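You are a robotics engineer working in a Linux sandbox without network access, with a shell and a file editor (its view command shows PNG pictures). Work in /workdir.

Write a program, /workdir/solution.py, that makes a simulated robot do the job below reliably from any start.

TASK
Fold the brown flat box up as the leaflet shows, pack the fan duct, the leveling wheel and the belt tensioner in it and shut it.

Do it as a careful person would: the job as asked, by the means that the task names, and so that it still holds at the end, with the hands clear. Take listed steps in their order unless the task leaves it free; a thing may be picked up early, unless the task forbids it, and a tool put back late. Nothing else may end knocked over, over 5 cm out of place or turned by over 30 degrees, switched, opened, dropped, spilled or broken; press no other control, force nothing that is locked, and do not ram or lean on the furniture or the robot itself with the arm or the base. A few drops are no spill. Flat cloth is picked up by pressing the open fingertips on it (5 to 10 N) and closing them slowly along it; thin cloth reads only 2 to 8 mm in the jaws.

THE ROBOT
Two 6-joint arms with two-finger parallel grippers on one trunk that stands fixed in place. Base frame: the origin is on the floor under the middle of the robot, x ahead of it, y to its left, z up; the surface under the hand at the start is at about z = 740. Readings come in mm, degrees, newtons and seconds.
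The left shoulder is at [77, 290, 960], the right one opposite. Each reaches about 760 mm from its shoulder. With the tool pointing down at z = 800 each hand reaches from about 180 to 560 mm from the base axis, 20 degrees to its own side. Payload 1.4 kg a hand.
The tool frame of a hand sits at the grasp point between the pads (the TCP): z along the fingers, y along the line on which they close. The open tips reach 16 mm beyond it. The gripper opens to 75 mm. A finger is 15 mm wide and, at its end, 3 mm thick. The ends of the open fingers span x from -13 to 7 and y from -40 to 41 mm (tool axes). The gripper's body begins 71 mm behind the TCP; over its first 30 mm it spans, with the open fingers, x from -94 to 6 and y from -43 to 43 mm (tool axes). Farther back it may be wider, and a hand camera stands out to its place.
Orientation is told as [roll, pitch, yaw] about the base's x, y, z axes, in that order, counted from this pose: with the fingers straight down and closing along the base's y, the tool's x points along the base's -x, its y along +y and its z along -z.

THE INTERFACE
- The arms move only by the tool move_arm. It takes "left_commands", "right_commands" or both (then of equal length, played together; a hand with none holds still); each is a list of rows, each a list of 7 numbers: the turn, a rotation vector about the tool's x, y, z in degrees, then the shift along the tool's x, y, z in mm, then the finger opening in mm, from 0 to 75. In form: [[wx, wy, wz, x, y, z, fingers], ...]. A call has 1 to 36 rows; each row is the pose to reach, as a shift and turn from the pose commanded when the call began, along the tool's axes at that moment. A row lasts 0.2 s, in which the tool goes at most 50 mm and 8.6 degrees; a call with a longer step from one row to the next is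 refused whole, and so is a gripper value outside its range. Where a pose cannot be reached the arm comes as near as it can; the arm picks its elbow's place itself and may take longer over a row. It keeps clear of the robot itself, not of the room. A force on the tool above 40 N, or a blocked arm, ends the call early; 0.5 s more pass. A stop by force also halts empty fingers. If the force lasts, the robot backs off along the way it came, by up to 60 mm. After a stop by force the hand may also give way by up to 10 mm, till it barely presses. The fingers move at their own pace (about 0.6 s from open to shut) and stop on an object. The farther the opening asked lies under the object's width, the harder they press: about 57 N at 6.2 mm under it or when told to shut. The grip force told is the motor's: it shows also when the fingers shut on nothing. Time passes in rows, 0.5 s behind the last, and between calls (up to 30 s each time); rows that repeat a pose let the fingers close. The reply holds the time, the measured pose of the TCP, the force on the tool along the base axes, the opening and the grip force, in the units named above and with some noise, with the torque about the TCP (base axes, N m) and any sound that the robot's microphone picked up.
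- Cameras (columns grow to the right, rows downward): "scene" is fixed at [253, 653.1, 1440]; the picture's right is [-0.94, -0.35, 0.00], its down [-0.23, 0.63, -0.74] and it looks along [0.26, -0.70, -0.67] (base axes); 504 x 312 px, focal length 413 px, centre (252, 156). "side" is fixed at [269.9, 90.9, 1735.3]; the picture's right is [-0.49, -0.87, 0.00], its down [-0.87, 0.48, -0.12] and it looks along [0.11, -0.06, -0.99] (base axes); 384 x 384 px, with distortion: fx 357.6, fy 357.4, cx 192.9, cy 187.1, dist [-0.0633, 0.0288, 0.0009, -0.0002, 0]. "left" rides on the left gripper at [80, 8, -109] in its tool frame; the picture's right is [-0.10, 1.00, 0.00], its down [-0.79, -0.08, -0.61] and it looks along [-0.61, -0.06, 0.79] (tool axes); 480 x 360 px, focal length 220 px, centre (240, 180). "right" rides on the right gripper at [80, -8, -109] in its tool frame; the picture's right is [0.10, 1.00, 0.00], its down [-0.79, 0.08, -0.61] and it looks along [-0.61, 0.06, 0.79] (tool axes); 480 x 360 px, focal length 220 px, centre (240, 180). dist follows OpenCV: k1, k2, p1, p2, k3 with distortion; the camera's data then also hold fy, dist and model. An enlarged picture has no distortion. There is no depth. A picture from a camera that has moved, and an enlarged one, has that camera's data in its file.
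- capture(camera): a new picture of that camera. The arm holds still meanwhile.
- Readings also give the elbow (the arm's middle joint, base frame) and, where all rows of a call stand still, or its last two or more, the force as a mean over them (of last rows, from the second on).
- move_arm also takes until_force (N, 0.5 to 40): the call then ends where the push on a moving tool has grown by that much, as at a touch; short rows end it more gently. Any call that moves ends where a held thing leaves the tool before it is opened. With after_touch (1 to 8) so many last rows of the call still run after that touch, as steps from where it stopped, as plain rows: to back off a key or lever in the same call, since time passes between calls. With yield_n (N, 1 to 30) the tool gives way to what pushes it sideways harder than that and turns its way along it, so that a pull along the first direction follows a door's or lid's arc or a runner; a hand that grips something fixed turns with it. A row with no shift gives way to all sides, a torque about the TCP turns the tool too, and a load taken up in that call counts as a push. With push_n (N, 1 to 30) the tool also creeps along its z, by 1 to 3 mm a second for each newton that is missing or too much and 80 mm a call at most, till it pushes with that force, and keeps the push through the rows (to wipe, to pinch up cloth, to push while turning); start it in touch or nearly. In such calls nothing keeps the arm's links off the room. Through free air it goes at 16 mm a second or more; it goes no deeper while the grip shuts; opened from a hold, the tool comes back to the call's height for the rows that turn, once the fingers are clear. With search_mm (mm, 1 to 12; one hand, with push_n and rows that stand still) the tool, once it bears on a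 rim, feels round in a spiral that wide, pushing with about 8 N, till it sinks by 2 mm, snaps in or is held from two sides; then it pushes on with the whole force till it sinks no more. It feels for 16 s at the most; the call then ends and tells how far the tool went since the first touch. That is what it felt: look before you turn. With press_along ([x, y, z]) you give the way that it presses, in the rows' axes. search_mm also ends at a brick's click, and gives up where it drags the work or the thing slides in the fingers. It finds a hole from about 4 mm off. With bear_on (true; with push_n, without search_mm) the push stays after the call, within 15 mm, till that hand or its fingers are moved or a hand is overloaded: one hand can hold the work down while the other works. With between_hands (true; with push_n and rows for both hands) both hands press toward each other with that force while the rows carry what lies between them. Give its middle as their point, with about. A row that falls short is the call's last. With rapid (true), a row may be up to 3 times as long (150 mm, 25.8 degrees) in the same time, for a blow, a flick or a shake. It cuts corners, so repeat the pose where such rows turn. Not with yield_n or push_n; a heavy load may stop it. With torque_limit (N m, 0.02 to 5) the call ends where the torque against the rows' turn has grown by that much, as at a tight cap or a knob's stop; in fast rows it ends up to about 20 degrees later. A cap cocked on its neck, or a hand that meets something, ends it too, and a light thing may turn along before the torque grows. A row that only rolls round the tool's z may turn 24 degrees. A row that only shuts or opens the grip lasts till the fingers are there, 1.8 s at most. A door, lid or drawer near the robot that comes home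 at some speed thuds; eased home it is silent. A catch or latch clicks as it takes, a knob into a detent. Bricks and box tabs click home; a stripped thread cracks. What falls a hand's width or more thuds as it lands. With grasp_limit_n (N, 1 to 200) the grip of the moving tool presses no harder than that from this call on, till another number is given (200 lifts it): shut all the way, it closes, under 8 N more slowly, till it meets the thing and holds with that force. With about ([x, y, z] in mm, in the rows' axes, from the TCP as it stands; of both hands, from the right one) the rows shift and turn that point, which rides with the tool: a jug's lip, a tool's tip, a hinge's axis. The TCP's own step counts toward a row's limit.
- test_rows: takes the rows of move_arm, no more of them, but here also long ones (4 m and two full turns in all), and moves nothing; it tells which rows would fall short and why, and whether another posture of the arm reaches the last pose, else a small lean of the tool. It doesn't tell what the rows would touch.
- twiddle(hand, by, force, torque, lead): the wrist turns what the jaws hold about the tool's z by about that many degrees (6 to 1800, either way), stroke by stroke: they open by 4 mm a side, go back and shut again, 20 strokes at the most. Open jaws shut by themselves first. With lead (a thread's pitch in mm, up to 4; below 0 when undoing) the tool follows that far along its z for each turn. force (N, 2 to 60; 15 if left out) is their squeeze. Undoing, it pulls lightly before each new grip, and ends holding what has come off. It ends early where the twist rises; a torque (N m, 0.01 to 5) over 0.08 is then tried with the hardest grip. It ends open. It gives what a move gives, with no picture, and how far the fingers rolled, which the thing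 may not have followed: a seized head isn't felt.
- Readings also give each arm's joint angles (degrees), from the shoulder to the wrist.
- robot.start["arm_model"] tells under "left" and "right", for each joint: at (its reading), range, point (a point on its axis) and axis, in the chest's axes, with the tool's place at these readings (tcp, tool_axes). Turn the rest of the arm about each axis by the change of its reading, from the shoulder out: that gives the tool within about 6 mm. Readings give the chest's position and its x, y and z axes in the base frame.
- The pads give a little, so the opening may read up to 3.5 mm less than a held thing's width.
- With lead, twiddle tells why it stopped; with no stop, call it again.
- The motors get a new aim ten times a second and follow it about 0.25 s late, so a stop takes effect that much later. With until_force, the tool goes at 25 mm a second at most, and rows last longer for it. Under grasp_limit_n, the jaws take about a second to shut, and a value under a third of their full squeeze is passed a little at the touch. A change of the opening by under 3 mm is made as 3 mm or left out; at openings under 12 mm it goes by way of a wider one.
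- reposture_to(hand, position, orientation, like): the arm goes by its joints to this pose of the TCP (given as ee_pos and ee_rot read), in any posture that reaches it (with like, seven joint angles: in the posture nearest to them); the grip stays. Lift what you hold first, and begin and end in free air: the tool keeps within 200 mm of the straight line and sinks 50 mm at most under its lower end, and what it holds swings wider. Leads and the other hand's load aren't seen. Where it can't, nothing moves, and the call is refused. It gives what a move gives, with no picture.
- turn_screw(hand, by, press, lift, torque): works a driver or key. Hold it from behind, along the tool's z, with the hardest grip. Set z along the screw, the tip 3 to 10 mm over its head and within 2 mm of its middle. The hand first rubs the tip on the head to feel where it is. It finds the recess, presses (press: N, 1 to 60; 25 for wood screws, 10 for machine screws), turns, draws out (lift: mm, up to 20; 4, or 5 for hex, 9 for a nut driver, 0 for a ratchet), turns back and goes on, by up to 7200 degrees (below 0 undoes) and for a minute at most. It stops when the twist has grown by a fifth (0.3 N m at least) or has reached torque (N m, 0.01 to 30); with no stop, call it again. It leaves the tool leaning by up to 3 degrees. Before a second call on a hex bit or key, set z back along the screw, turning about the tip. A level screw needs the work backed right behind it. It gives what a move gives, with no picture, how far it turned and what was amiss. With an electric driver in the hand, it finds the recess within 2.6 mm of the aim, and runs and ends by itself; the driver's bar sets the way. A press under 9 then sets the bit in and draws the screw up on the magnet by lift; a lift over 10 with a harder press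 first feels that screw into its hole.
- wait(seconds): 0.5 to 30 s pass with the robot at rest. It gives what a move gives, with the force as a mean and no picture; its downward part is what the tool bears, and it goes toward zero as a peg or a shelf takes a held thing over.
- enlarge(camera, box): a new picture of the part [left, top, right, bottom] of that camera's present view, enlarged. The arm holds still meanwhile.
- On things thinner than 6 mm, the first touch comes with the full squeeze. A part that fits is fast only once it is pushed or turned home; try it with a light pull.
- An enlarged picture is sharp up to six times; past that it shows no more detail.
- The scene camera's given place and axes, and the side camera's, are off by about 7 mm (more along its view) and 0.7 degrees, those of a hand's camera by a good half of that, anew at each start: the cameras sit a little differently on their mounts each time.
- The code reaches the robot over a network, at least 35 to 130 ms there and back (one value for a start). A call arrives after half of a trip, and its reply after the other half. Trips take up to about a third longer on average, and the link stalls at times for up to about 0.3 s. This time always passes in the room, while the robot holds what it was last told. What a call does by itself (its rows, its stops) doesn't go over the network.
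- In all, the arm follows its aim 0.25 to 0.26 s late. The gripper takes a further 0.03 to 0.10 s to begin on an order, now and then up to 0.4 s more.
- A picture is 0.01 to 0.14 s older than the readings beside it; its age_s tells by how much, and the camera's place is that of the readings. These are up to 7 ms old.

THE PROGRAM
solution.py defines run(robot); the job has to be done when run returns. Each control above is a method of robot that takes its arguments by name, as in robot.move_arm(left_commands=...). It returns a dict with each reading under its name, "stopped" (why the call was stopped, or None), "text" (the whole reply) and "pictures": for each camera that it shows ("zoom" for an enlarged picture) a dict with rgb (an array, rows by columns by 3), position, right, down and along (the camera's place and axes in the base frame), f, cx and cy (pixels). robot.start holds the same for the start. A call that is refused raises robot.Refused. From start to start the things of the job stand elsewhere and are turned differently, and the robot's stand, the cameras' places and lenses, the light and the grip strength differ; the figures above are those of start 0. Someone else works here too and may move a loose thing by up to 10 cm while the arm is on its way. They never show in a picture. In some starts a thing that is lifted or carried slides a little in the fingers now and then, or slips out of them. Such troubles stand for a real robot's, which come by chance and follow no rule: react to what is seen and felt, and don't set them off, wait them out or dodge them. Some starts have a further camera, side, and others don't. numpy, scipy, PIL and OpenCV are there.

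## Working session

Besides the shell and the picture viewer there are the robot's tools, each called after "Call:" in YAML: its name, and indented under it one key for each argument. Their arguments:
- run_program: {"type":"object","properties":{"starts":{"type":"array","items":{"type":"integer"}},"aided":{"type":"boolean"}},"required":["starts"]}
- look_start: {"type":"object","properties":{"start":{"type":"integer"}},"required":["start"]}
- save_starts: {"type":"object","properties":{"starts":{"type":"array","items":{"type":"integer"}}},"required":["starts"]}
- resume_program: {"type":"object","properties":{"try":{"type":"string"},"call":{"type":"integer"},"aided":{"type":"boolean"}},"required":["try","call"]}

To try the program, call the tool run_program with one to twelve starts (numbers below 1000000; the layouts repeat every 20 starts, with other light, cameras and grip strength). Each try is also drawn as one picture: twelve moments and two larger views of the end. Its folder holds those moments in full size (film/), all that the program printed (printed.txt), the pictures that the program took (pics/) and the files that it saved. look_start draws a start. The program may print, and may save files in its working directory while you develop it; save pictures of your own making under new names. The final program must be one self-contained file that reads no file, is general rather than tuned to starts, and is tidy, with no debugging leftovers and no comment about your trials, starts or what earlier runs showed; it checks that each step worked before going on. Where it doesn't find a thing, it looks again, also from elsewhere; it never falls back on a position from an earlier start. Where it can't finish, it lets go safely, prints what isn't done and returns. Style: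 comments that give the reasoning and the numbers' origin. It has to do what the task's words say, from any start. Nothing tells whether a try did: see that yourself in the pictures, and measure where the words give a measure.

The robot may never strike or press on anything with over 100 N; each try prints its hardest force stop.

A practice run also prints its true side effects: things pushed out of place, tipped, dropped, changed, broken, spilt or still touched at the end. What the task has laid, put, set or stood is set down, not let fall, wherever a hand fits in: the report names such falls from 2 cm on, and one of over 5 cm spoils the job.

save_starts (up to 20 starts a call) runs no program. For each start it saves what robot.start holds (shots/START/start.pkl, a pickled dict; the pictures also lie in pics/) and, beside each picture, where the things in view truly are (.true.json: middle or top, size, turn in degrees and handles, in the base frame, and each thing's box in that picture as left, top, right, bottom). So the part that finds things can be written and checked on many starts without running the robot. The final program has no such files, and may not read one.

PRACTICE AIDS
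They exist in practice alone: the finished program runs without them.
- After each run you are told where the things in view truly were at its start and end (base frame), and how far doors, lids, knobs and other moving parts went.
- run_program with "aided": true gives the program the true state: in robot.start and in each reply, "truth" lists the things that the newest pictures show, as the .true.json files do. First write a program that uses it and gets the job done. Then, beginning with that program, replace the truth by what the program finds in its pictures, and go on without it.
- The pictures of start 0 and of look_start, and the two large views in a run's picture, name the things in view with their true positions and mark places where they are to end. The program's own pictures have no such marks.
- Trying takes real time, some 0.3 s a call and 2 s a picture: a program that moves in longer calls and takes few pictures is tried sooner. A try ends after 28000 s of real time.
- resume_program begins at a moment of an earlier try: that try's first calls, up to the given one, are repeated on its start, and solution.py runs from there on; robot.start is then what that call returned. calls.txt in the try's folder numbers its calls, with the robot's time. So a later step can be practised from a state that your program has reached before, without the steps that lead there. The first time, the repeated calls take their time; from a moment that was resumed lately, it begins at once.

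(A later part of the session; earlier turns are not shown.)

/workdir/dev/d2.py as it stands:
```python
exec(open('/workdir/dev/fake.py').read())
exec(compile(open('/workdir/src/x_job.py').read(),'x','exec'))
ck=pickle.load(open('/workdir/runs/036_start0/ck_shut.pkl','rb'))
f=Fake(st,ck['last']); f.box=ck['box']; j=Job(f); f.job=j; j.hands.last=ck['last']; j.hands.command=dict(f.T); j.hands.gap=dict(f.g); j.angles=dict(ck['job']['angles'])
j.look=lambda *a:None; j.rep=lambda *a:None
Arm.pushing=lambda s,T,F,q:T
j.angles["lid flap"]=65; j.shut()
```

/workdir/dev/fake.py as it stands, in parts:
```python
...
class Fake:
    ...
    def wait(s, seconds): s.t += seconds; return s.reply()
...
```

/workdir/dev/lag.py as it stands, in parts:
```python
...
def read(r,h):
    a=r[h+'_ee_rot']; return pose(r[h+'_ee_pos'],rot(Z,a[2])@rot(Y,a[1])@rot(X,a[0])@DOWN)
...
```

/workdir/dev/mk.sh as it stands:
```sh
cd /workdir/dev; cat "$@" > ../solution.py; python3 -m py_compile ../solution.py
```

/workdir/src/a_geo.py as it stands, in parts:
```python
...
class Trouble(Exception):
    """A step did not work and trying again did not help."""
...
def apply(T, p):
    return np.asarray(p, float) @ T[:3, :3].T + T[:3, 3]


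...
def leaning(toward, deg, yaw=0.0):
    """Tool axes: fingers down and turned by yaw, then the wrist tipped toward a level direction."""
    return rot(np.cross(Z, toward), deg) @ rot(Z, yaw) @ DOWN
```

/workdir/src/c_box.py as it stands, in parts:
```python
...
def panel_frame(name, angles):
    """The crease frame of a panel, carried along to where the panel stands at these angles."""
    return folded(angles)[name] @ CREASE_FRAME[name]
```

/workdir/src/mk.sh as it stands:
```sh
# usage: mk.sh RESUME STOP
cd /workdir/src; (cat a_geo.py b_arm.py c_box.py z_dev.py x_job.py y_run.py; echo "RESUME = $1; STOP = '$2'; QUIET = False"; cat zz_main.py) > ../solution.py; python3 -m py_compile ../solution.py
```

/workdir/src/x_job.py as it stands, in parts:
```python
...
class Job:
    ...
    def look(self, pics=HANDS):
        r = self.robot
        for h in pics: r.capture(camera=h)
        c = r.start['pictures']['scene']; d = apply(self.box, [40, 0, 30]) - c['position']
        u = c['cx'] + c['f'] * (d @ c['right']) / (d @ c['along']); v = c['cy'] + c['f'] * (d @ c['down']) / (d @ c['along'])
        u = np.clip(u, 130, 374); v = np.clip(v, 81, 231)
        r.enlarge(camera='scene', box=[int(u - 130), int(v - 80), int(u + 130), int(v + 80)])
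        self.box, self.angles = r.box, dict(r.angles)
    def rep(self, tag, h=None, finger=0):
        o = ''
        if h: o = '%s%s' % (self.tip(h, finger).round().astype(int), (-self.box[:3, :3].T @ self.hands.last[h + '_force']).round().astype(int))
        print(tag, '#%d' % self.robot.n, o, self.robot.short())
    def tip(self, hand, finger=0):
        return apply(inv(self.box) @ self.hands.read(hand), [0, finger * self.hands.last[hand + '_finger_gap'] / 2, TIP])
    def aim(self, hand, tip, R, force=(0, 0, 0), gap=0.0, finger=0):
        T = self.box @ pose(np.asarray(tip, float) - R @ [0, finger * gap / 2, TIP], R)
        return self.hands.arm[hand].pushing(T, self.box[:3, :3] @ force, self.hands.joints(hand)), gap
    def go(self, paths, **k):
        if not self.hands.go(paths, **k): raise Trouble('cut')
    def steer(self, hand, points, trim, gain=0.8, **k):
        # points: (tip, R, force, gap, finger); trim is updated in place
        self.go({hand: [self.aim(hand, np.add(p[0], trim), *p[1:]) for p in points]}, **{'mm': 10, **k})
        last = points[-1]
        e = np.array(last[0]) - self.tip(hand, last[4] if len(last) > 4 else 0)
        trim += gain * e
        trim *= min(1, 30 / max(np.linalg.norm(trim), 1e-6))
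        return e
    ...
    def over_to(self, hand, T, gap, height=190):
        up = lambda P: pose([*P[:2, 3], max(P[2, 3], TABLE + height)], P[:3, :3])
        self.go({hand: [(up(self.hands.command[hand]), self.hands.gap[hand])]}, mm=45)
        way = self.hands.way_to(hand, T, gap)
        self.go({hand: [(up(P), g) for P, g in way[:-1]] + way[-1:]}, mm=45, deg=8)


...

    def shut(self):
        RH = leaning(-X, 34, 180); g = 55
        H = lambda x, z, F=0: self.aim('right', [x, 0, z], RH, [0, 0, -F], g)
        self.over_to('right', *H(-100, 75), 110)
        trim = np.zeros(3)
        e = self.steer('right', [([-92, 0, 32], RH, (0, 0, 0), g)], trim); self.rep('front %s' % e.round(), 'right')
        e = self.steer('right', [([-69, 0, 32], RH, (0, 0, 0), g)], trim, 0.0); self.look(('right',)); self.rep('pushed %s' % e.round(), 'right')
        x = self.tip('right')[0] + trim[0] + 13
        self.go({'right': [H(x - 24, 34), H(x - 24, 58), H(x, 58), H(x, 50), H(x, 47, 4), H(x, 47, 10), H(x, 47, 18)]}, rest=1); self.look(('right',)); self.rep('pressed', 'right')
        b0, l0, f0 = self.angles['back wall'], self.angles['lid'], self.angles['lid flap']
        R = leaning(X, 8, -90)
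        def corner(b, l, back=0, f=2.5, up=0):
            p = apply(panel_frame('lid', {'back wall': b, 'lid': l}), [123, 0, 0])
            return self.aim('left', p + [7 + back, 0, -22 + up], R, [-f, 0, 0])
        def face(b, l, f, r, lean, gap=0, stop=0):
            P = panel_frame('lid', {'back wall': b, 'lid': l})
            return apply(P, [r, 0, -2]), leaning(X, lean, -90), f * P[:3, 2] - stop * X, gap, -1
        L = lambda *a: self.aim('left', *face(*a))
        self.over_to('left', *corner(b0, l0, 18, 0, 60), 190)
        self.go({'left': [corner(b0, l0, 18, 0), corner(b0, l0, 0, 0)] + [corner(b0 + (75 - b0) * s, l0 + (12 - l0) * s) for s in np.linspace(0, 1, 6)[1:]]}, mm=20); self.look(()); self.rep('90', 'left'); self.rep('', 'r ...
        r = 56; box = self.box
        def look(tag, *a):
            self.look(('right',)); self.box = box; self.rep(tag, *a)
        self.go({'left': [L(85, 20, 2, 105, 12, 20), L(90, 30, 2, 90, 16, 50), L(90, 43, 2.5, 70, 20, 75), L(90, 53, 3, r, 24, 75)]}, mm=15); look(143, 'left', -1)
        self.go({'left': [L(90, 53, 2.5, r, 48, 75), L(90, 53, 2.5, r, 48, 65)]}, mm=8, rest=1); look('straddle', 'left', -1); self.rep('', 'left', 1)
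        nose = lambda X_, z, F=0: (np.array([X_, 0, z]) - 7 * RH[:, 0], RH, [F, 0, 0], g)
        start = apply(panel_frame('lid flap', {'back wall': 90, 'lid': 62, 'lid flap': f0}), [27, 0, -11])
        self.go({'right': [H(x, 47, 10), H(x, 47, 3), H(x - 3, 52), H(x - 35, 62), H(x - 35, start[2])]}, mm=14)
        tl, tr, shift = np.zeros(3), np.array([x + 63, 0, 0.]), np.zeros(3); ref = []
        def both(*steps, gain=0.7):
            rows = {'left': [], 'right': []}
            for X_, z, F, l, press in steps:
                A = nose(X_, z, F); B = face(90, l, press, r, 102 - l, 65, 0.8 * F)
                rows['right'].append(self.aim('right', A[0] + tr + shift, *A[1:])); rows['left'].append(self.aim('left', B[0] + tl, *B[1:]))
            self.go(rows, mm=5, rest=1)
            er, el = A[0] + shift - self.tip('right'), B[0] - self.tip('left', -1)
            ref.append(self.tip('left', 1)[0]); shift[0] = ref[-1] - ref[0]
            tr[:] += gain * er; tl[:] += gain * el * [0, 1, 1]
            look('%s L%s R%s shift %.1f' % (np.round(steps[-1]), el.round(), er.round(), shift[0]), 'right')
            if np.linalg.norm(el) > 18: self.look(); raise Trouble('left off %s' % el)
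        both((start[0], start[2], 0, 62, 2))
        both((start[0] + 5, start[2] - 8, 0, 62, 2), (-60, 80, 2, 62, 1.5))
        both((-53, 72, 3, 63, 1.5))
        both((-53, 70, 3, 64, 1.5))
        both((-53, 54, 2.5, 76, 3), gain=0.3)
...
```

```bash
cd /workdir/src; python3 - <<'E'
s=open('x_job.py').read()
i=s.index("    def shut(self):")
s=s[:i]+'''    def shut(self):
        g = 55
        def heel(x, z, lean, F=0):
            R = leaning(-X, lean, 180)
            return np.array([x, 0, z]) + 5 * R[:, 0], R, [0, 0, -F], g
        H = lambda *a: self.aim('right', *heel(*a))
        self.over_to('right', *H(-105, 75, 36), 110)
        trim = np.zeros(3)
        e = self.steer('right', [heel(-96, 29, 36)], trim); self.rep('front %s' % e.round(), 'right')
        e = self.steer('right', [heel(-73, 29, 36)], trim, 0.0); self.look(('right',)); self.rep('pushed %s' % e.round(), 'right')
        x = self.tip('right')[0] + trim[0] + 5.7 + 4
        self.go({'right': [H(x - 20, 31, 36), H(x - 20, 55, 36), H(x, 55, 36), H(x, 48, 36), H(x, 45, 36, 4), H(x, 45, 36, 10), H(x, 45, 36, 16)]}, rest=1); self.look(('right',)); self.rep('pressed', 'right')
        b0, l0, f0 = self.angles['back wall'], self.angles['lid'], self.angles['lid flap']
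        R = leaning(X, 8, -90)
        def corner(b, l, back=0, f=2, up=0):
            p = apply(panel_frame('lid', {'back wall': b, 'lid': l}), [123, 0, 0])
            return self.aim('left', p + [7 + back, 0, -22 + up], R, [-f, 0, 0])
        def face(b, l, f, r, lean):
            P = panel_frame('lid', {'back wall': b, 'lid': l})
            return apply(P, [r, 0, -2]), leaning(X, lean, -90), f * P[:3, 2]
        L = lambda *a: self.aim('left', *face(*a))
        self.over_to('left', *corner(b0, l0, 18, 0, 60), 190)
        self.go({'left': [corner(b0, l0, 18, 0), corner(b0, l0, 0, 0)] + [corner(b0 + (75 - b0) * s, l0 + (12 - l0) * s) for s in np.linspace(0, 1, 6)[1:]]}, mm=20); self.look(()); self.rep('90', 'left'); self.rep('', 'right')
        r = 65
        self.go({'left': [L(85, 20, 2, 105, 15), L(90, 30, 2, 90, 25), L(90, 45, 2.5, 75, 38), L(90, 64, 3, r, 45)]}, mm=15); self.look(('right',)); self.rep(154, 'left')
        for lean in (24, 10):
            self.go({'right': [H(x, 45, a, 16) for a in (lean + 7, lean)], 'left': [L(90, 64, 3, r, 45)]}, deg=3, rest=1); self.look(('right',)); self.rep('lean %d' % lean, 'right')
        for P in ((90, 74, 5), (90, 82, 8)):
            self.go({'left': [L(*P, r, 45)]}, mm=4, rest=1); self.look(('right',)); self.rep(P, 'left')
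        self.go({'right': [H(x, 45, 10, 8), H(x, 46, 12), H(x - 10, 52, 18), H(x - 40, 70, 30)]}, mm=10); self.look(('right',)); self.rep('holder off', 'left')
        if self.angles['lid flap'] < 75 or self.angles['lid'] < 76: raise Trouble('flap')
        for P in ((90, 88, 8), (90, 92, 14)):
            self.go({'left': [L(*P, r, 45)]}, mm=3, rest=2); self.look(('right',)); self.rep(P, 'left')
        self.robot.wait(seconds=3)
        self.go({'left': [L(90, 92, 7, r, 45)] + [L(90, l, 0, r, 45) for l in (92, 84, 72, 50)]}, mm=4); self.look(); self.rep('free')
        for _ in range(2): self.robot.wait(seconds=15); self.look(('right',)); self.rep('later')
'''
open('x_job.py','w').write(s)
E
cd ..; python3 dev/d2.py 2>&1 | head -16; cd src; sh mk.sh "('044_start0','shut')" end
```

```text
    1 shut:309 over_to:228               rows  1 apart 382 margin 16 reach 395-395 
    2 shut:309 over_to:230               rows 12 apart 211 margin 14 reach 399-430 
    3 shut:311                           rows  5 apart 204 margin 13 reach 427-429 
    4 shut:312                           rows  3 apart 181 margin  9 reach 428-430 r:front_wall
    5 shut:314                           rows  8 apart 165 margin  7 reach 429-433 r:inner_wall r:wall_top
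    6 shut:324 over_to:228               rows  1 apart 170 margin 18 reach 357-357 
    7 shut:324 over_to:230               rows  7 apart 180 margin 19 reach 319-357 
    8 shut:325                           rows 15 apart 110 margin 31 reach 294-350 l:lid_flap
    9 shut:327                           rows 10 apart  65 margin 32 reach 278-353 
   10 shut:329                           rows  6 apart  52 margin  6 reach 278-446 r:inner_wall r:wall_top
   11 shut:329                           rows  7 apart  17 margin  3 reach 278-469 r:inner_wall r:wall_top
   12 shut:331                           rows  4 apart  16 margin 44 reach 277-278 
   13 shut:331                           rows  4 apart  18 margin 44 reach 276-277 
   14 shut:332                           rows  8 apart  22 margin  3 reach 435-469 
Traceback (most recent call last):
  File "/workdir/dev/d2.py", line 7, in <module>
```

```bash
cd /workdir/src; cp x_job.py /tmp/xj.py; for lean in 55 62; do for yp in -25 0 25; do sed "s/r, 45)/r, $lean)/g; s/\[r, 0, -2\]), leaning(X, lean, -90), f \* P/[r, $yp, -2]), leaning(X, lean, -90), f * P/" /tmp/xj.py > x_job.py; echo $lean $yp; python3 ../dev/d2.py 2>&1 | grep -E "^ +(9|11|13) "; done; done; cp /tmp/xj.py x_job.py
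```

```text
55 -25
    9 shut:327                           rows 12 apart  63 margin 32 reach 290-373 
   11 shut:329                           rows  7 apart  37 margin  3 reach 290-469 r:inner_wall r:wall_top
   13 shut:331                           rows  4 apart  40 margin 34 reach 289-289 
55 0
    9 shut:327                           rows 11 apart  65 margin 32 reach 264-353 
   11 shut:329                           rows  7 apart  33 margin  3 reach 264-469 r:inner_wall r:wall_top
   13 shut:331                           rows  4 apart  34 margin 35 reach 263-263 
55 25
    9 shut:327                           rows 12 apart  64 margin 32 reach 238-346 
   11 shut:329                           rows  7 apart  33 margin  3 reach 238-469 r:inner_wall r:wall_top
   13 shut:331                           rows  4 apart  34 margin 34 reach 237-237 
62 -25
    9 shut:327                           rows 13 apart  63 margin 27 reach 282-373 
   11 shut:329                           rows  7 apart  48 margin  3 reach 282-469 r:inner_wall r:wall_top
   13 shut:331                           rows  4 apart  50 margin 27 reach 282-282 l:right_lid_wing
62 0
    9 shut:327                           rows 12 apart  65 margin 27 reach 256-353 
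   11 shut:329                           rows  7 apart  44 margin  3 reach 256-469 r:inner_wall r:wall_top
   13 shut:331                           rows  4 apart  46 margin 28 reach 256-256 l:lid_flap l:right_lid_wing
62 25
    9 shut:327                           rows 13 apart  64 margin 28 reach 230-346 
   11 shut:329                           rows  7 apart  44 margin  3 reach 230-469 r:inner_wall r:wall_top
   13 shut:331                           rows  4 apart  46 margin 28 reach 229-230 l:lid_flap
```

```bash
cd /workdir/src; sed -i "s/r, 45)/r, 57)/g; s/L(90, 45, 2.5, 75, 38)/L(90, 45, 2.5, 75, 42)/" x_job.py; sh mk.sh "('044_start0','shut')" end
```

```text
(no output)
```

Call:
resume_program:
  try: "044_start0"
  call: 222
  aided: true

```text
start 0: the program ran to its end; ended at 416 s after 48 calls; force stops 0; side effects: none; picture: runs/048_start0/film.png
truly, at the start (base frame, mm): brown flat box middle [347.0, 92.0, 741.0], turned -83.0 degrees; fan duct middle [334.0, -163.0, 753.0], turned -74.0 degrees; brown flat box inside top [349.0, 92.0, 743.0], turned -83.0 degrees; leveling wheel middle [412.0, -148.0, 753.0], turned -80.0 degrees; belt tensioner middle [491.0, -134.0, 753.0], turned -88.0 degrees; spares tray middle [412.0, -148.0, 744.0], turned -80.0 degrees; brown flat box left side middle [335.0, 195.0, 741.0], turned to 0.0 degrees (shut 90.0, open 0.0); brown flat box front wall middle [260.0, 82.0, 741.0], turned to -0.0 degrees (shut 90.0, open 0.0); brown flat box left front ear middle [245.0, 184.0, 741.0], turned to -0.0 degrees (shut 90.0, open 0.0); brown flat box wall top middle [235.0, 79.0, 741.0], turned to -0.0 degrees (shut 90.0, open 0.0); brown flat box inner wall middle [211.0, 76.0, 741.0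], turned to 0.0 degrees (shut 90.0, open 0.0); brown flat box left back ear middle [422.0, 205.0, 741.0], turned to 0.0 degrees (shut 90.0, open 0.0); brown flat box back wall middle [435.0, 103.0, 741.0], turned to -0.0 degrees (shut 90.0, open 0.0); brown flat box right side middle [360.0, -10.0, 741.0], turned to 0.0 degrees (shut 90.0, open 0.0); brown flat box right front ear middle [270.0, -21.0, 741.0], turned to -0.0 degrees (shut 90.0, open 0.0); brown flat box right back ear middle [447.0, 1.0, 741.0], turned to 0.0 degrees (shut 90.0, open 0.0)
truly, at the end (base frame, mm): brown flat box middle [381.0, 157.0, 741.0], turned 23.0 degrees; fan duct middle [334.0, -163.0, 753.0], turned -74.0 degrees; brown flat box inside top [380.0, 159.0, 743.0], turned 23.0 degrees; leveling wheel middle [412.0, -148.0, 753.0], turned -80.0 degrees; belt tensioner middle [491.0, -134.0, 753.0], turned -88.0 degrees; brown flat box wall top middle [406.0, 98.0, 785.0], turned to 85.0 degrees (shut 90.0, open 0.0); brown flat box lid middle [378.0, 164.0, 782.0], turned to 94.8 degrees (shut 90.0, open 0.0); brown flat box front wall middle [407.0, 95.0, 763.0], turned to 89.3 degrees (shut 90.0, open 0.0); brown flat box inner wall middle [404.0, 102.0, 764.0], turned to 94.0 degrees (shut 90.0, open 0.0); brown flat box lid flap middle [402.0, 106.0, 763.0], turned to 84.7 degrees (shut 90.0, open 0.0); brown flat box back wall middle [355.0, 219.0, 763.0], turned to 87.2 degrees (shut 90.0, open 0.0); brown flat box left front ear middle [355.0, 78.0, 763.0], turned to 89.5 degrees (shut 90.0, open 0.0); brown flat box right back ear middle [409.0, 237.0, 763.0], turned to 89.4 degrees (shut 90.0, open 0.0); brown flat box left back ear middle [304.0, 194.0, 763.0],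 turned to 89.3 degrees (shut 90.0, open 0.0); brown flat box right lid wing middle [451.0, 191.0, 766.0], turned to 89.2 degrees (shut 90.0, open 0.0); brown flat box left lid wing middle [308.0, 132.0, 766.0], turned to 90.7 degrees (shut 90.0, open 0.0)
truly, parts that move: brown flat box left side turns from 90 (shut) to 0 (open) degrees: 0 at the start, 0 to 88.8 on the way, 88.8 at the end; brown flat box front wall turns from 90 (shut) to 0 (open) degrees: -0 at the start, -0 to 89.4 on the way, 89.3 at the end; brown flat box left front ear turns from 90 (shut) to 0 (open) degrees: -0 at the start, -0 to 89.5 on the way, 89.5 at the end; brown flat box wall top turns from 90 (shut) to 0 (open) degrees: -0 at the start, -0 to 85 on the way, 85 at the end; brown flat box inner wall turns from 90 (shut) to 0 (open) degrees: 0 at the start, 0 to 94.1 on the way, 94 at the end; brown flat box left back ear turns from 90 (shut) to 0 (open) degrees: 0 at the start, 0 to 90.2 on the way, 89.3 at the end; brown flat box back wall turns from 90 (shut) to 0 (open) degrees: -0 at the start, -0 to 90.7 on the way, 87.2 at the end; brown flat box right side turns from 90 (shut) to 0 (open) degrees: 0 at the start, 0 to 90.9 on the way, 90.9 at the end
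== shut call 222 t 338.7
front [ 1.  1. -2.] #225 [-93  -1  34][1 0 0] box 380 150 109 t0 LF 65 LW 91 RW 89
pushed [ 0. -1. -0.] #228 [-74   8  32][ 1 -3 -1] box 381 156 112 t0 LF 65 LW 91 RW 89
pressed #231 [-63   3  48][  1  -2 -18] box 381 157 112 t0 LF 65 LW 91 RW 89
90 #235 [ 87   0 146][-2 -2  0] box 381 157 112 t0 BW 78 LID 7 LF 67 LW 91 RW 89
 #235 [-63   3  48][  1  -2 -18] box 381 157 112 t0 BW 78 LID 7 LF 67 LW 91 RW 89
154 #238 [ 7  0 77][ 1  2 -1] box 381 157 112 t0 BW 91 LID 62 LF 67 LW 91 RW 89
lean 24 #241 [-62   3  47][  2  -2 -17] box 381 157 112 t0 BW 90 LID 61 LF 76 LW 91 RW 89
lean 10 #244 [-62   4  46][  3  -3 -17] box 381 157 112 t0 BW 91 LID 59 LF 92 LW 91 RW 89
(90, 74, 5) #247 [ 7  1 77][ -9  -2 -12] box 381 157 112 t0 BW 91 LID 60 LF 94 LW 91 RW 89
(90, 82, 8) #250 [ 6  0 54][-3  2 -7] box 381 157 112 t0 BW 88 LID 83 LF 107 LW 91 RW 89
holder off #253 [ 7  0 47][-1  0 -4] box 381 157 113 t0 BW 87 LID 92 LF 87 LW 91 RW 89
(90, 88, 8) #256 [ 6  0 42][-1  0 -7] box 381 157 113 t0 BW 89 LID 94 LF 86 LW 91 RW 89
(90, 92, 14) #259 [ 5  0 40][ -1   0 -15] box 381 157 113 t0 BW 90 LID 93 LF 88 LW 91 RW 89
free #264  box 381 157 113 t0 BW 87 LID 95 LF 85 LW 91 RW 89
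later #267  box 381 157 113 t0 BW 87 LID 95 LF 85 LW 91 RW 89
later #270  box 381 157 113 t0 BW 87 LID 95 LF 85 LW 91 RW 89
== end call 270 t 384.6
```

```bash
cd /workdir; cp src/x_job.py dev/x_job_48.py; cat dev/top.py; python3 - <<'E'
import json,pickle,numpy as np
for s in range(20):
    T={}
    for c in ('scene','side','left','right'):
        try:
            for t in json.load(open('shots/%d/pics/000_%s.true.json'%(s,c)))['things']: T[t['name']]=t
        except FileNotFoundError: pass
    st=pickle.load(open('shots/%d/start.pkl'%s,'rb'))
    b=T['brown flat box']; t=T['spares tray']
    print(s,'box',b['centre'][:2],b['yaw']+90,'tray',t['centre'][:2],t['yaw']+90,[T[k]['centre'][:2] for k in ('fan duct','leveling wheel','belt tensioner') if k in T],'L',np.round(st['left_ee_pos']),'R',np.round(st['right_ee_pos']),'side' in st['pictures'])
E
```

```text
exec(open('/workdir/dev/lib0.py').read())
S=2.6
xs=np.arange(860,60,-S); ys=np.arange(700,-260,-S)
P=np.stack([*np.meshgrid(xs,ys,indexing='ij'),np.full((len(xs),len(ys)),740.)],-1)
ims=[]
for i in range(20):
    s=pickle.load(open(f'/workdir/shots/{i}/start.pkl','rb'))
    c=s['pictures']['side']
    uv,d=project(c,P); uv=uv.astype(np.float32)
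    im=cv2.remap(np.ascontiguousarray(c['rgb']),uv[...,0],uv[...,1],cv2.INTER_LINEAR)
    for x in range(100,900,100): cv2.line(im,(0,int((860-x)/S)),(len(ys),int((860-x)/S)),(255,255,0) if x==300 else (90,90,200),1)
    for y in range(-200,700,100): cv2.line(im,(int((700-y)/S),0),(int((700-y)/S),len(xs)),(255,255,0) if y==200 else (90,90,200),1)
    cv2.putText(im,str(i),(4,18),0,0.6,(255,255,255),2)
    ims.append(im)
M=np.vstack([np.hstack(ims[r*5:r*5+5]) for r in range(4)])
cv2.imwrite('/workdir/v/top.png',M[...,::-1])
0 box [347.0, 92.0] 7.0 tray [412.0, -148.0] 10.0 [[334.0, -163.0], [412.0, -148.0], [491.0, -134.0]] L [307. 133. 953.] R [ 360. -162.  952.] TrueTraceback (most recent call last):
  File "<stdin>", line 9, in <module>
KeyError: 'spares tray'
```

View /workdir/v/top.png

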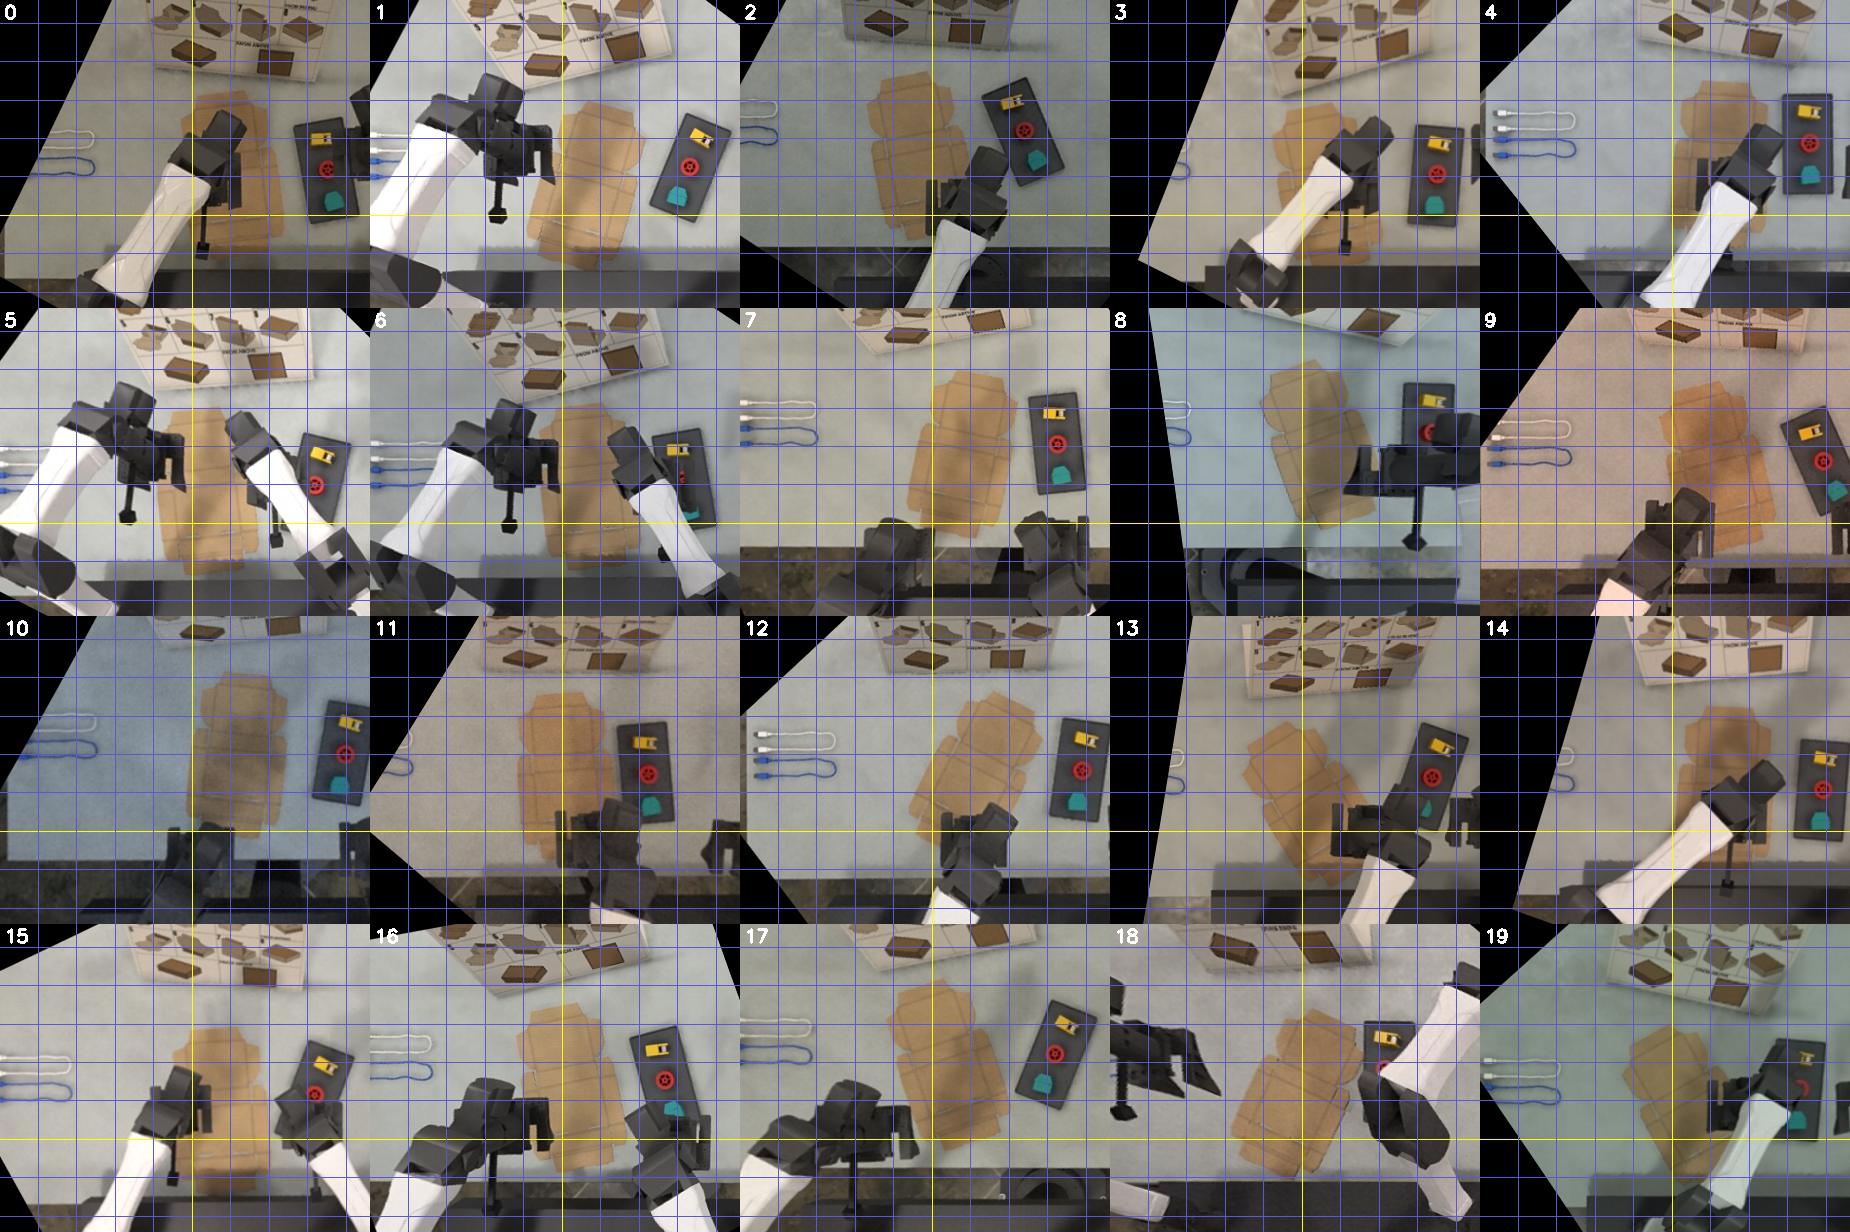

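View /workdir/v/all_left.png

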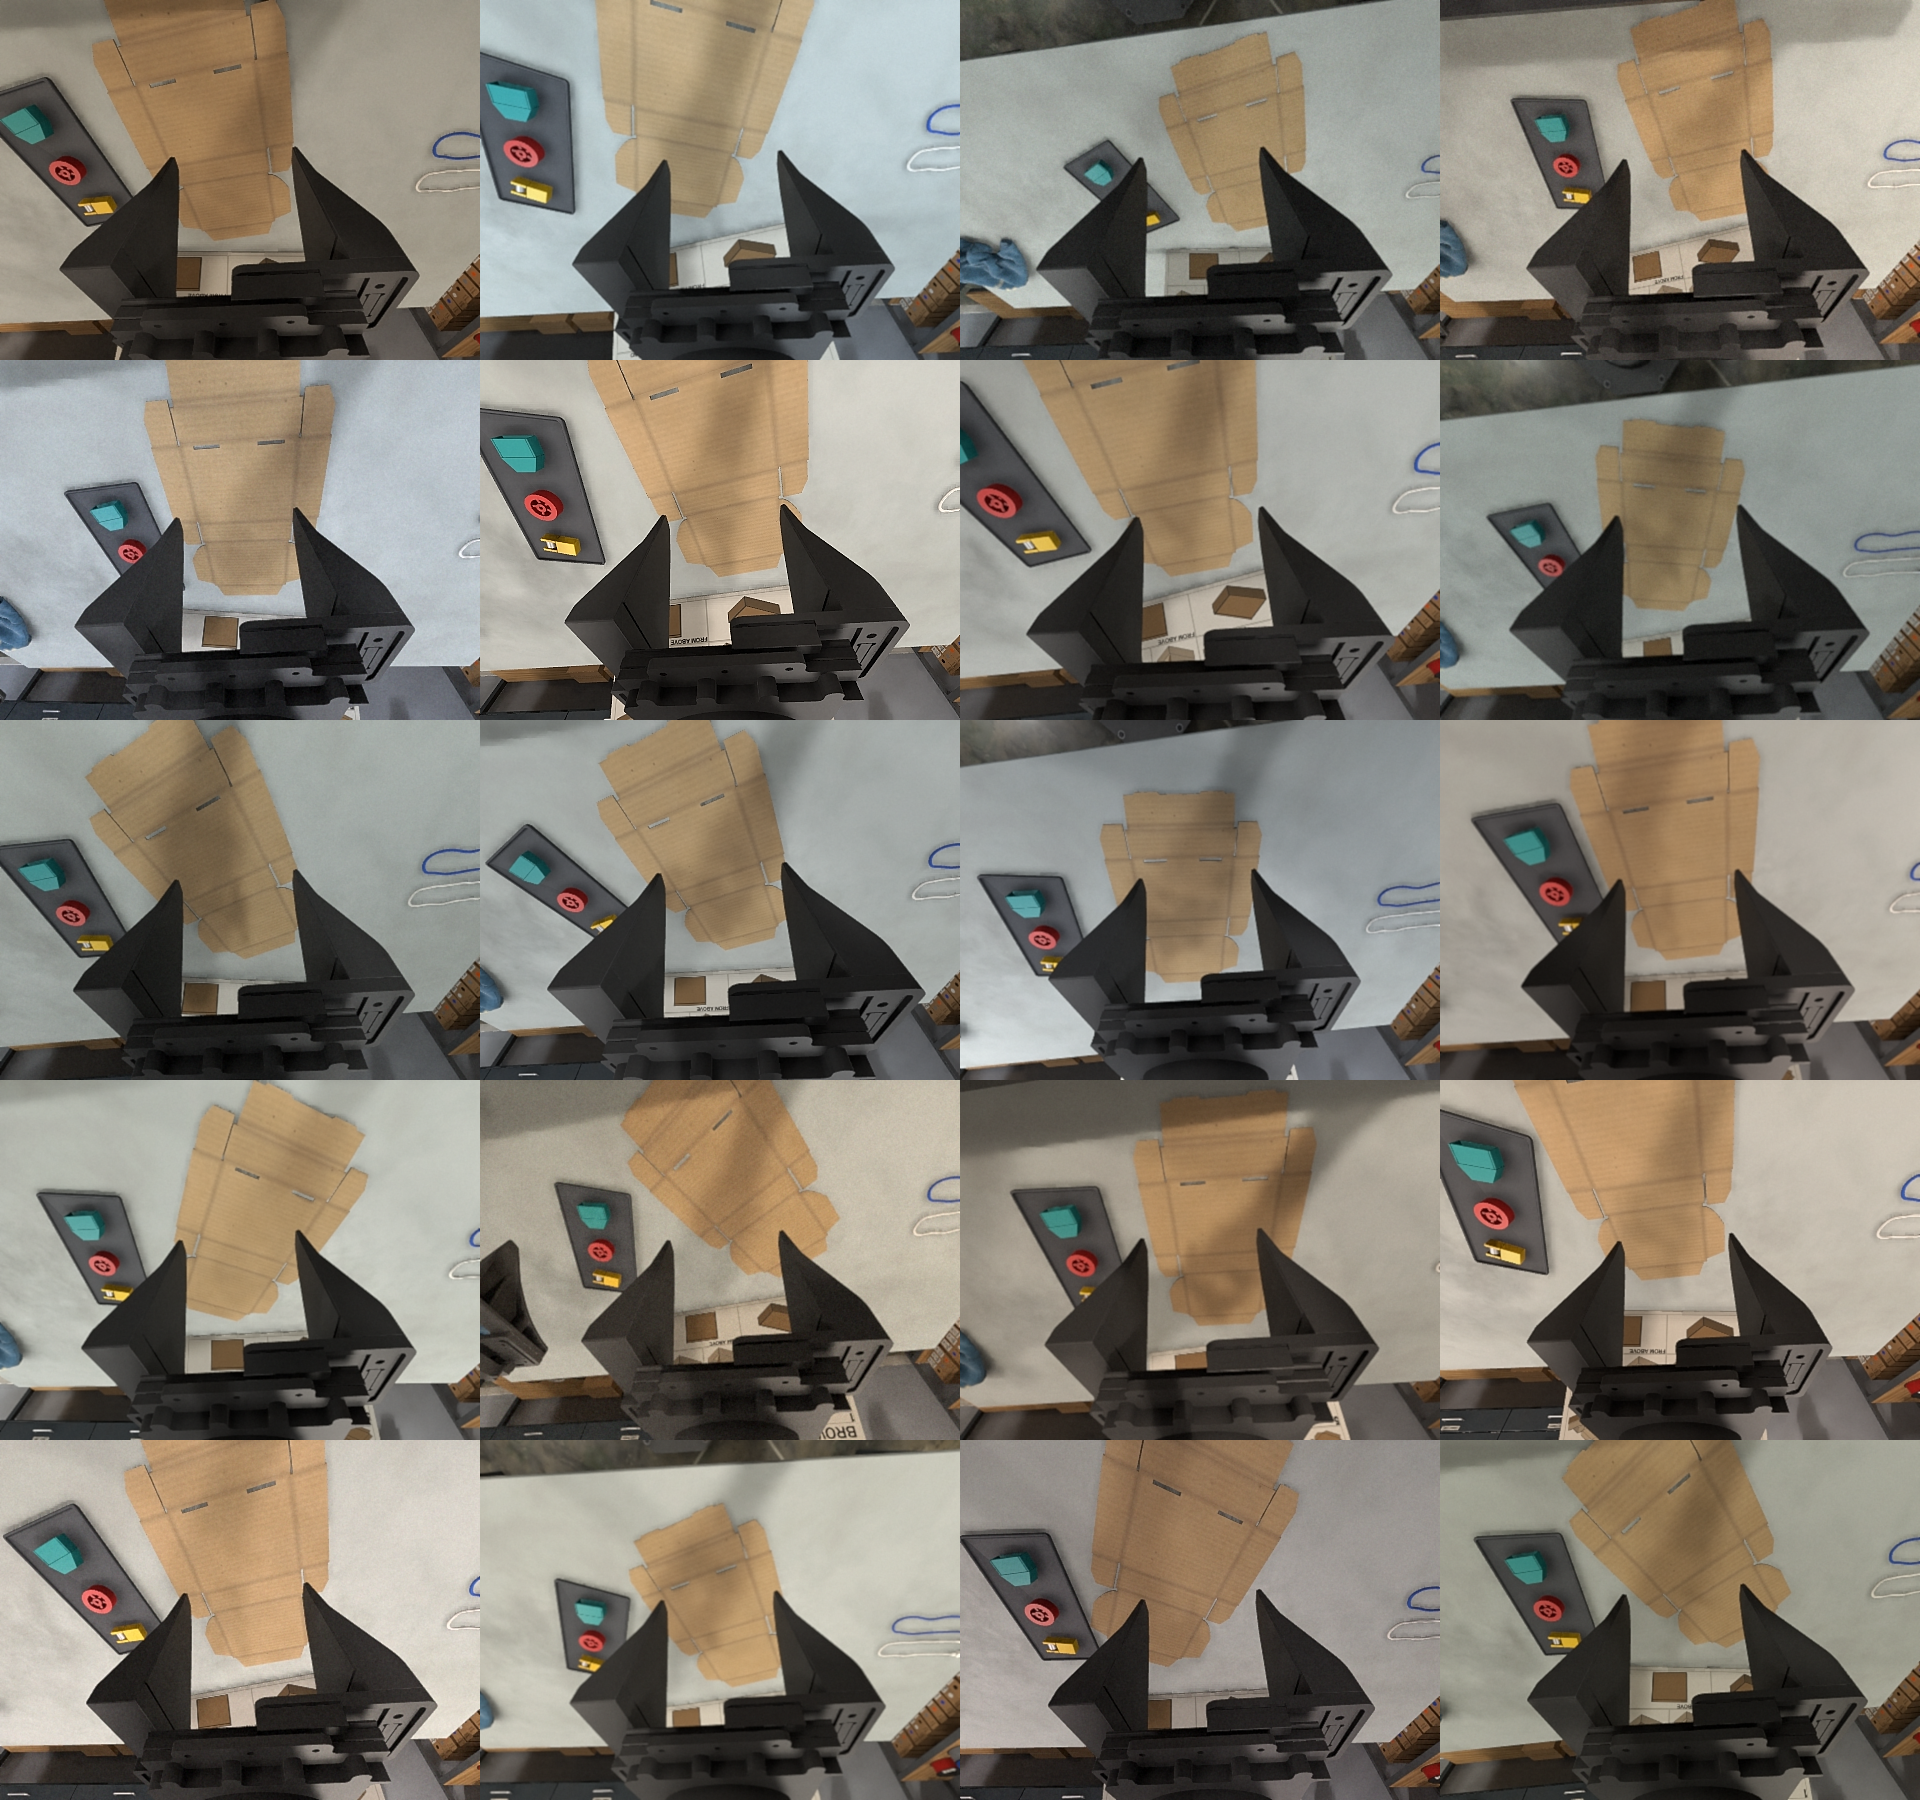

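```bash
cd /workdir; cat > dev/lay.py <<'E'
import json,pickle,numpy as np
LAY=[]
for s in range(20):
    T={}
    for c in ('scene','side','left','right'):
        try:
            for t in json.load(open('/workdir/shots/%d/pics/000_%s.true.json'%(s,c)))['things']: T[t['name']]=t
        except FileNotFoundError: pass
    st=pickle.load(open('/workdir/shots/%d/start.pkl'%s,'rb'))
    LAY.append((T,st))
if __name__=='__main__':
  for s,(T,st) in enumerate(LAY):
    b=T['brown flat box']; w=T['leveling wheel']; tn=[k for k in T if 'tray' in k]
    print(s,'box',b['centre'],b['yaw']+90,b['size'],'wheel',w['centre'],w['yaw']+90,tn,'L',np.round(st['left_ee_pos']),'R',np.round(st['right_ee_pos']),np.round(st['chest position']),np.round(st['left_ee_rot']))
E
python3 dev/lay.py
```

```text
0 box [347.0, 92.0, 741.0] 7.0 [163.0, 133.0, 3.0] wheel [412.0, -148.0, 753.0] 10.0 ['spares tray'] L [307. 133. 953.] R [ 360. -162.  952.] [  0.   0. 960.] [ 0. -0. -0.]
1 box [329.0, 150.0, 741.0] -16.0 [163.0, 133.0, 3.0] wheel [425.0, -132.0, 753.0] -22.0 [] L [357. 173. 952.] R [ 332. -518.  950.] [  0.   0. 960.] [-0. -0.  0.]
2 box [417.0, 220.0, 741.0] 11.0 [163.0, 133.0, 3.0] wheel [532.0, -38.0, 753.0] 23.0 [] L [ 292.  163. 1021.] R [ 366. -472.  949.] [  0.  -0. 960.] [ 0. -0. -0.]
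3 box [326.0, 135.0, 741.0] 12.0 [163.0, 133.0, 3.0] wheel [406.0, -142.0, 753.0] -5.0 ['spares tray'] L [ 256.   97. 1022.] R [ 334. -210.  990.] [  0.  -0. 960.] [ 0. -0.  0.]
4 box [377.0, 76.0, 741.0] -3.0 [163.0, 133.0, 3.0] wheel [483.0, -149.0, 753.0] 1.0 ['spares tray'] L [319.  94. 953.] R [ 344. -192.  952.] [  0.  -0. 960.] [-0.  0. -0.]
5 box [345.0, 157.0, 741.0] 6.0 [163.0, 133.0, 3.0] wheel [407.0, -124.0, 753.0] -14.0 ['spares tray'] L [357. 168. 952.] R [318. -92. 952.] [  0.  -0. 960.] [-0.  0.  0.]
6 box [343.0, 132.0, 741.0] 6.0 [163.0, 133.0, 3.0] wheel [410.0, -113.0, 753.0] 10.0 [] L [357. 168. 952.] R [ 307. -131.  999.] [  0.  -0. 960.] [-0.  0.  0.]
7 box [425.0, 127.0, 741.0] -11.0 [163.0, 133.0, 3.0] wheel [506.0, -128.0, 753.0] 6.0 ['spares tray'] L [295. 156. 996.] R [ 309. -123.  953.] [ -0.   0. 960.] [-0.  0. -0.]
8 box [449.0, 145.0, 741.0] 20.0 [163.0, 133.0, 3.0] wheel [526.0, -111.0, 753.0] -2.0 [] L [384. 201. 952.] R [ 335. -515.  954.] [  0.   0. 960.] [0. 0. 0.]
9 box [392.0, 67.0, 741.0] 14.0 [163.0, 133.0, 3.0] wheel [459.0, -196.0, 753.0] 24.0 ['spares tray'] L [314. 112. 978.] R [ 313. -239.  952.] [  0.  -0. 960.] [-0.  0. -0.]
10 box [450.0, 88.0, 741.0] -6.0 [163.0, 133.0, 3.0] wheel [509.0, -193.0, 753.0] -10.0 ['spares tray'] L [316. 108. 953.] R [ 334. -211.  952.] [  0.  -0. 960.] [-1. -0. -0.]
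11 box [392.0, 201.0, 741.0] 4.0 [163.0, 133.0, 3.0] wheel [450.0, -3.0, 753.0] 4.0 ['spares tray'] L [336. 206. 952.] R [322. -85. 952.] [  0.   0. 960.] [-0.  0. -0.]
12 box [404.0, 107.0, 741.0] -27.0 [163.0, 133.0, 3.0] wheel [463.0, -185.0, 753.0] -8.0 ['spares tray'] L [319.  97. 953.] R [ 331. -215.  979.] [  0.   0. 960.] [ 0.  0. -0.]
13 box [328.0, 144.0, 741.0] 32.0 [163.0, 133.0, 3.0] wheel [440.0, -133.0, 753.0] -19.0 ['spares tray'] L [ 303.  141. 1015.] R [ 311. -120.  953.] [  0.  -0. 960.] [ 0. -0.  0.]
14 box [354.0, 60.0, 741.0] -3.0 [163.0, 133.0, 3.0] wheel [404.0, -193.0, 753.0] -4.0 ['spares tray'] L [272.  24. 953.] R [ 294. -262. 1012.] [  0.  -0. 960.] [ 0. -0. -0.]
15 box [318.0, 114.0, 741.0] 4.0 [163.0, 133.0, 3.0] wheel [412.0, -127.0, 753.0] -21.0 ['spares tray'] L [355. 168. 952.] R [ 316. -107.  952.] [  0.   0. 960.] [ 0.  1. -0.]
16 box [377.0, 181.0, 741.0] 11.0 [163.0, 133.0, 3.0] wheel [451.0, -59.0, 753.0] 15.0 ['spares tray'] L [346. 190. 952.] R [ 315. -109.  953.] [  0.   0. 960.] [-0.  0.  0.]
17 box [448.0, 136.0, 741.0] 19.0 [163.0, 133.0, 3.0] wheel [523.0, -130.0, 753.0] -22.0 [] L [296. 153. 980.] R [ 328. -522.  953.] [ -0.  -0. 960.] [-0.  0.  0.]
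18 box [362.0, 222.0, 741.0] -25.0 [163.0, 133.0, 3.0] wheel [465.0, -34.0, 753.0] -1.0 [] L [336. 247. 952.] R [ 369. -459.  951.] [ -0.  -0. 960.] [-0.  0.  0.]
19 box [346.0, 139.0, 741.0] 30.0 [163.0, 133.0, 3.0] wheel [436.0, -111.0, 753.0] -5.0 ['spares tray'] L [306. 135. 983.] R [ 306. -135.  973.] [  0.   0. 960.] [ 0. -0. -0.]
```

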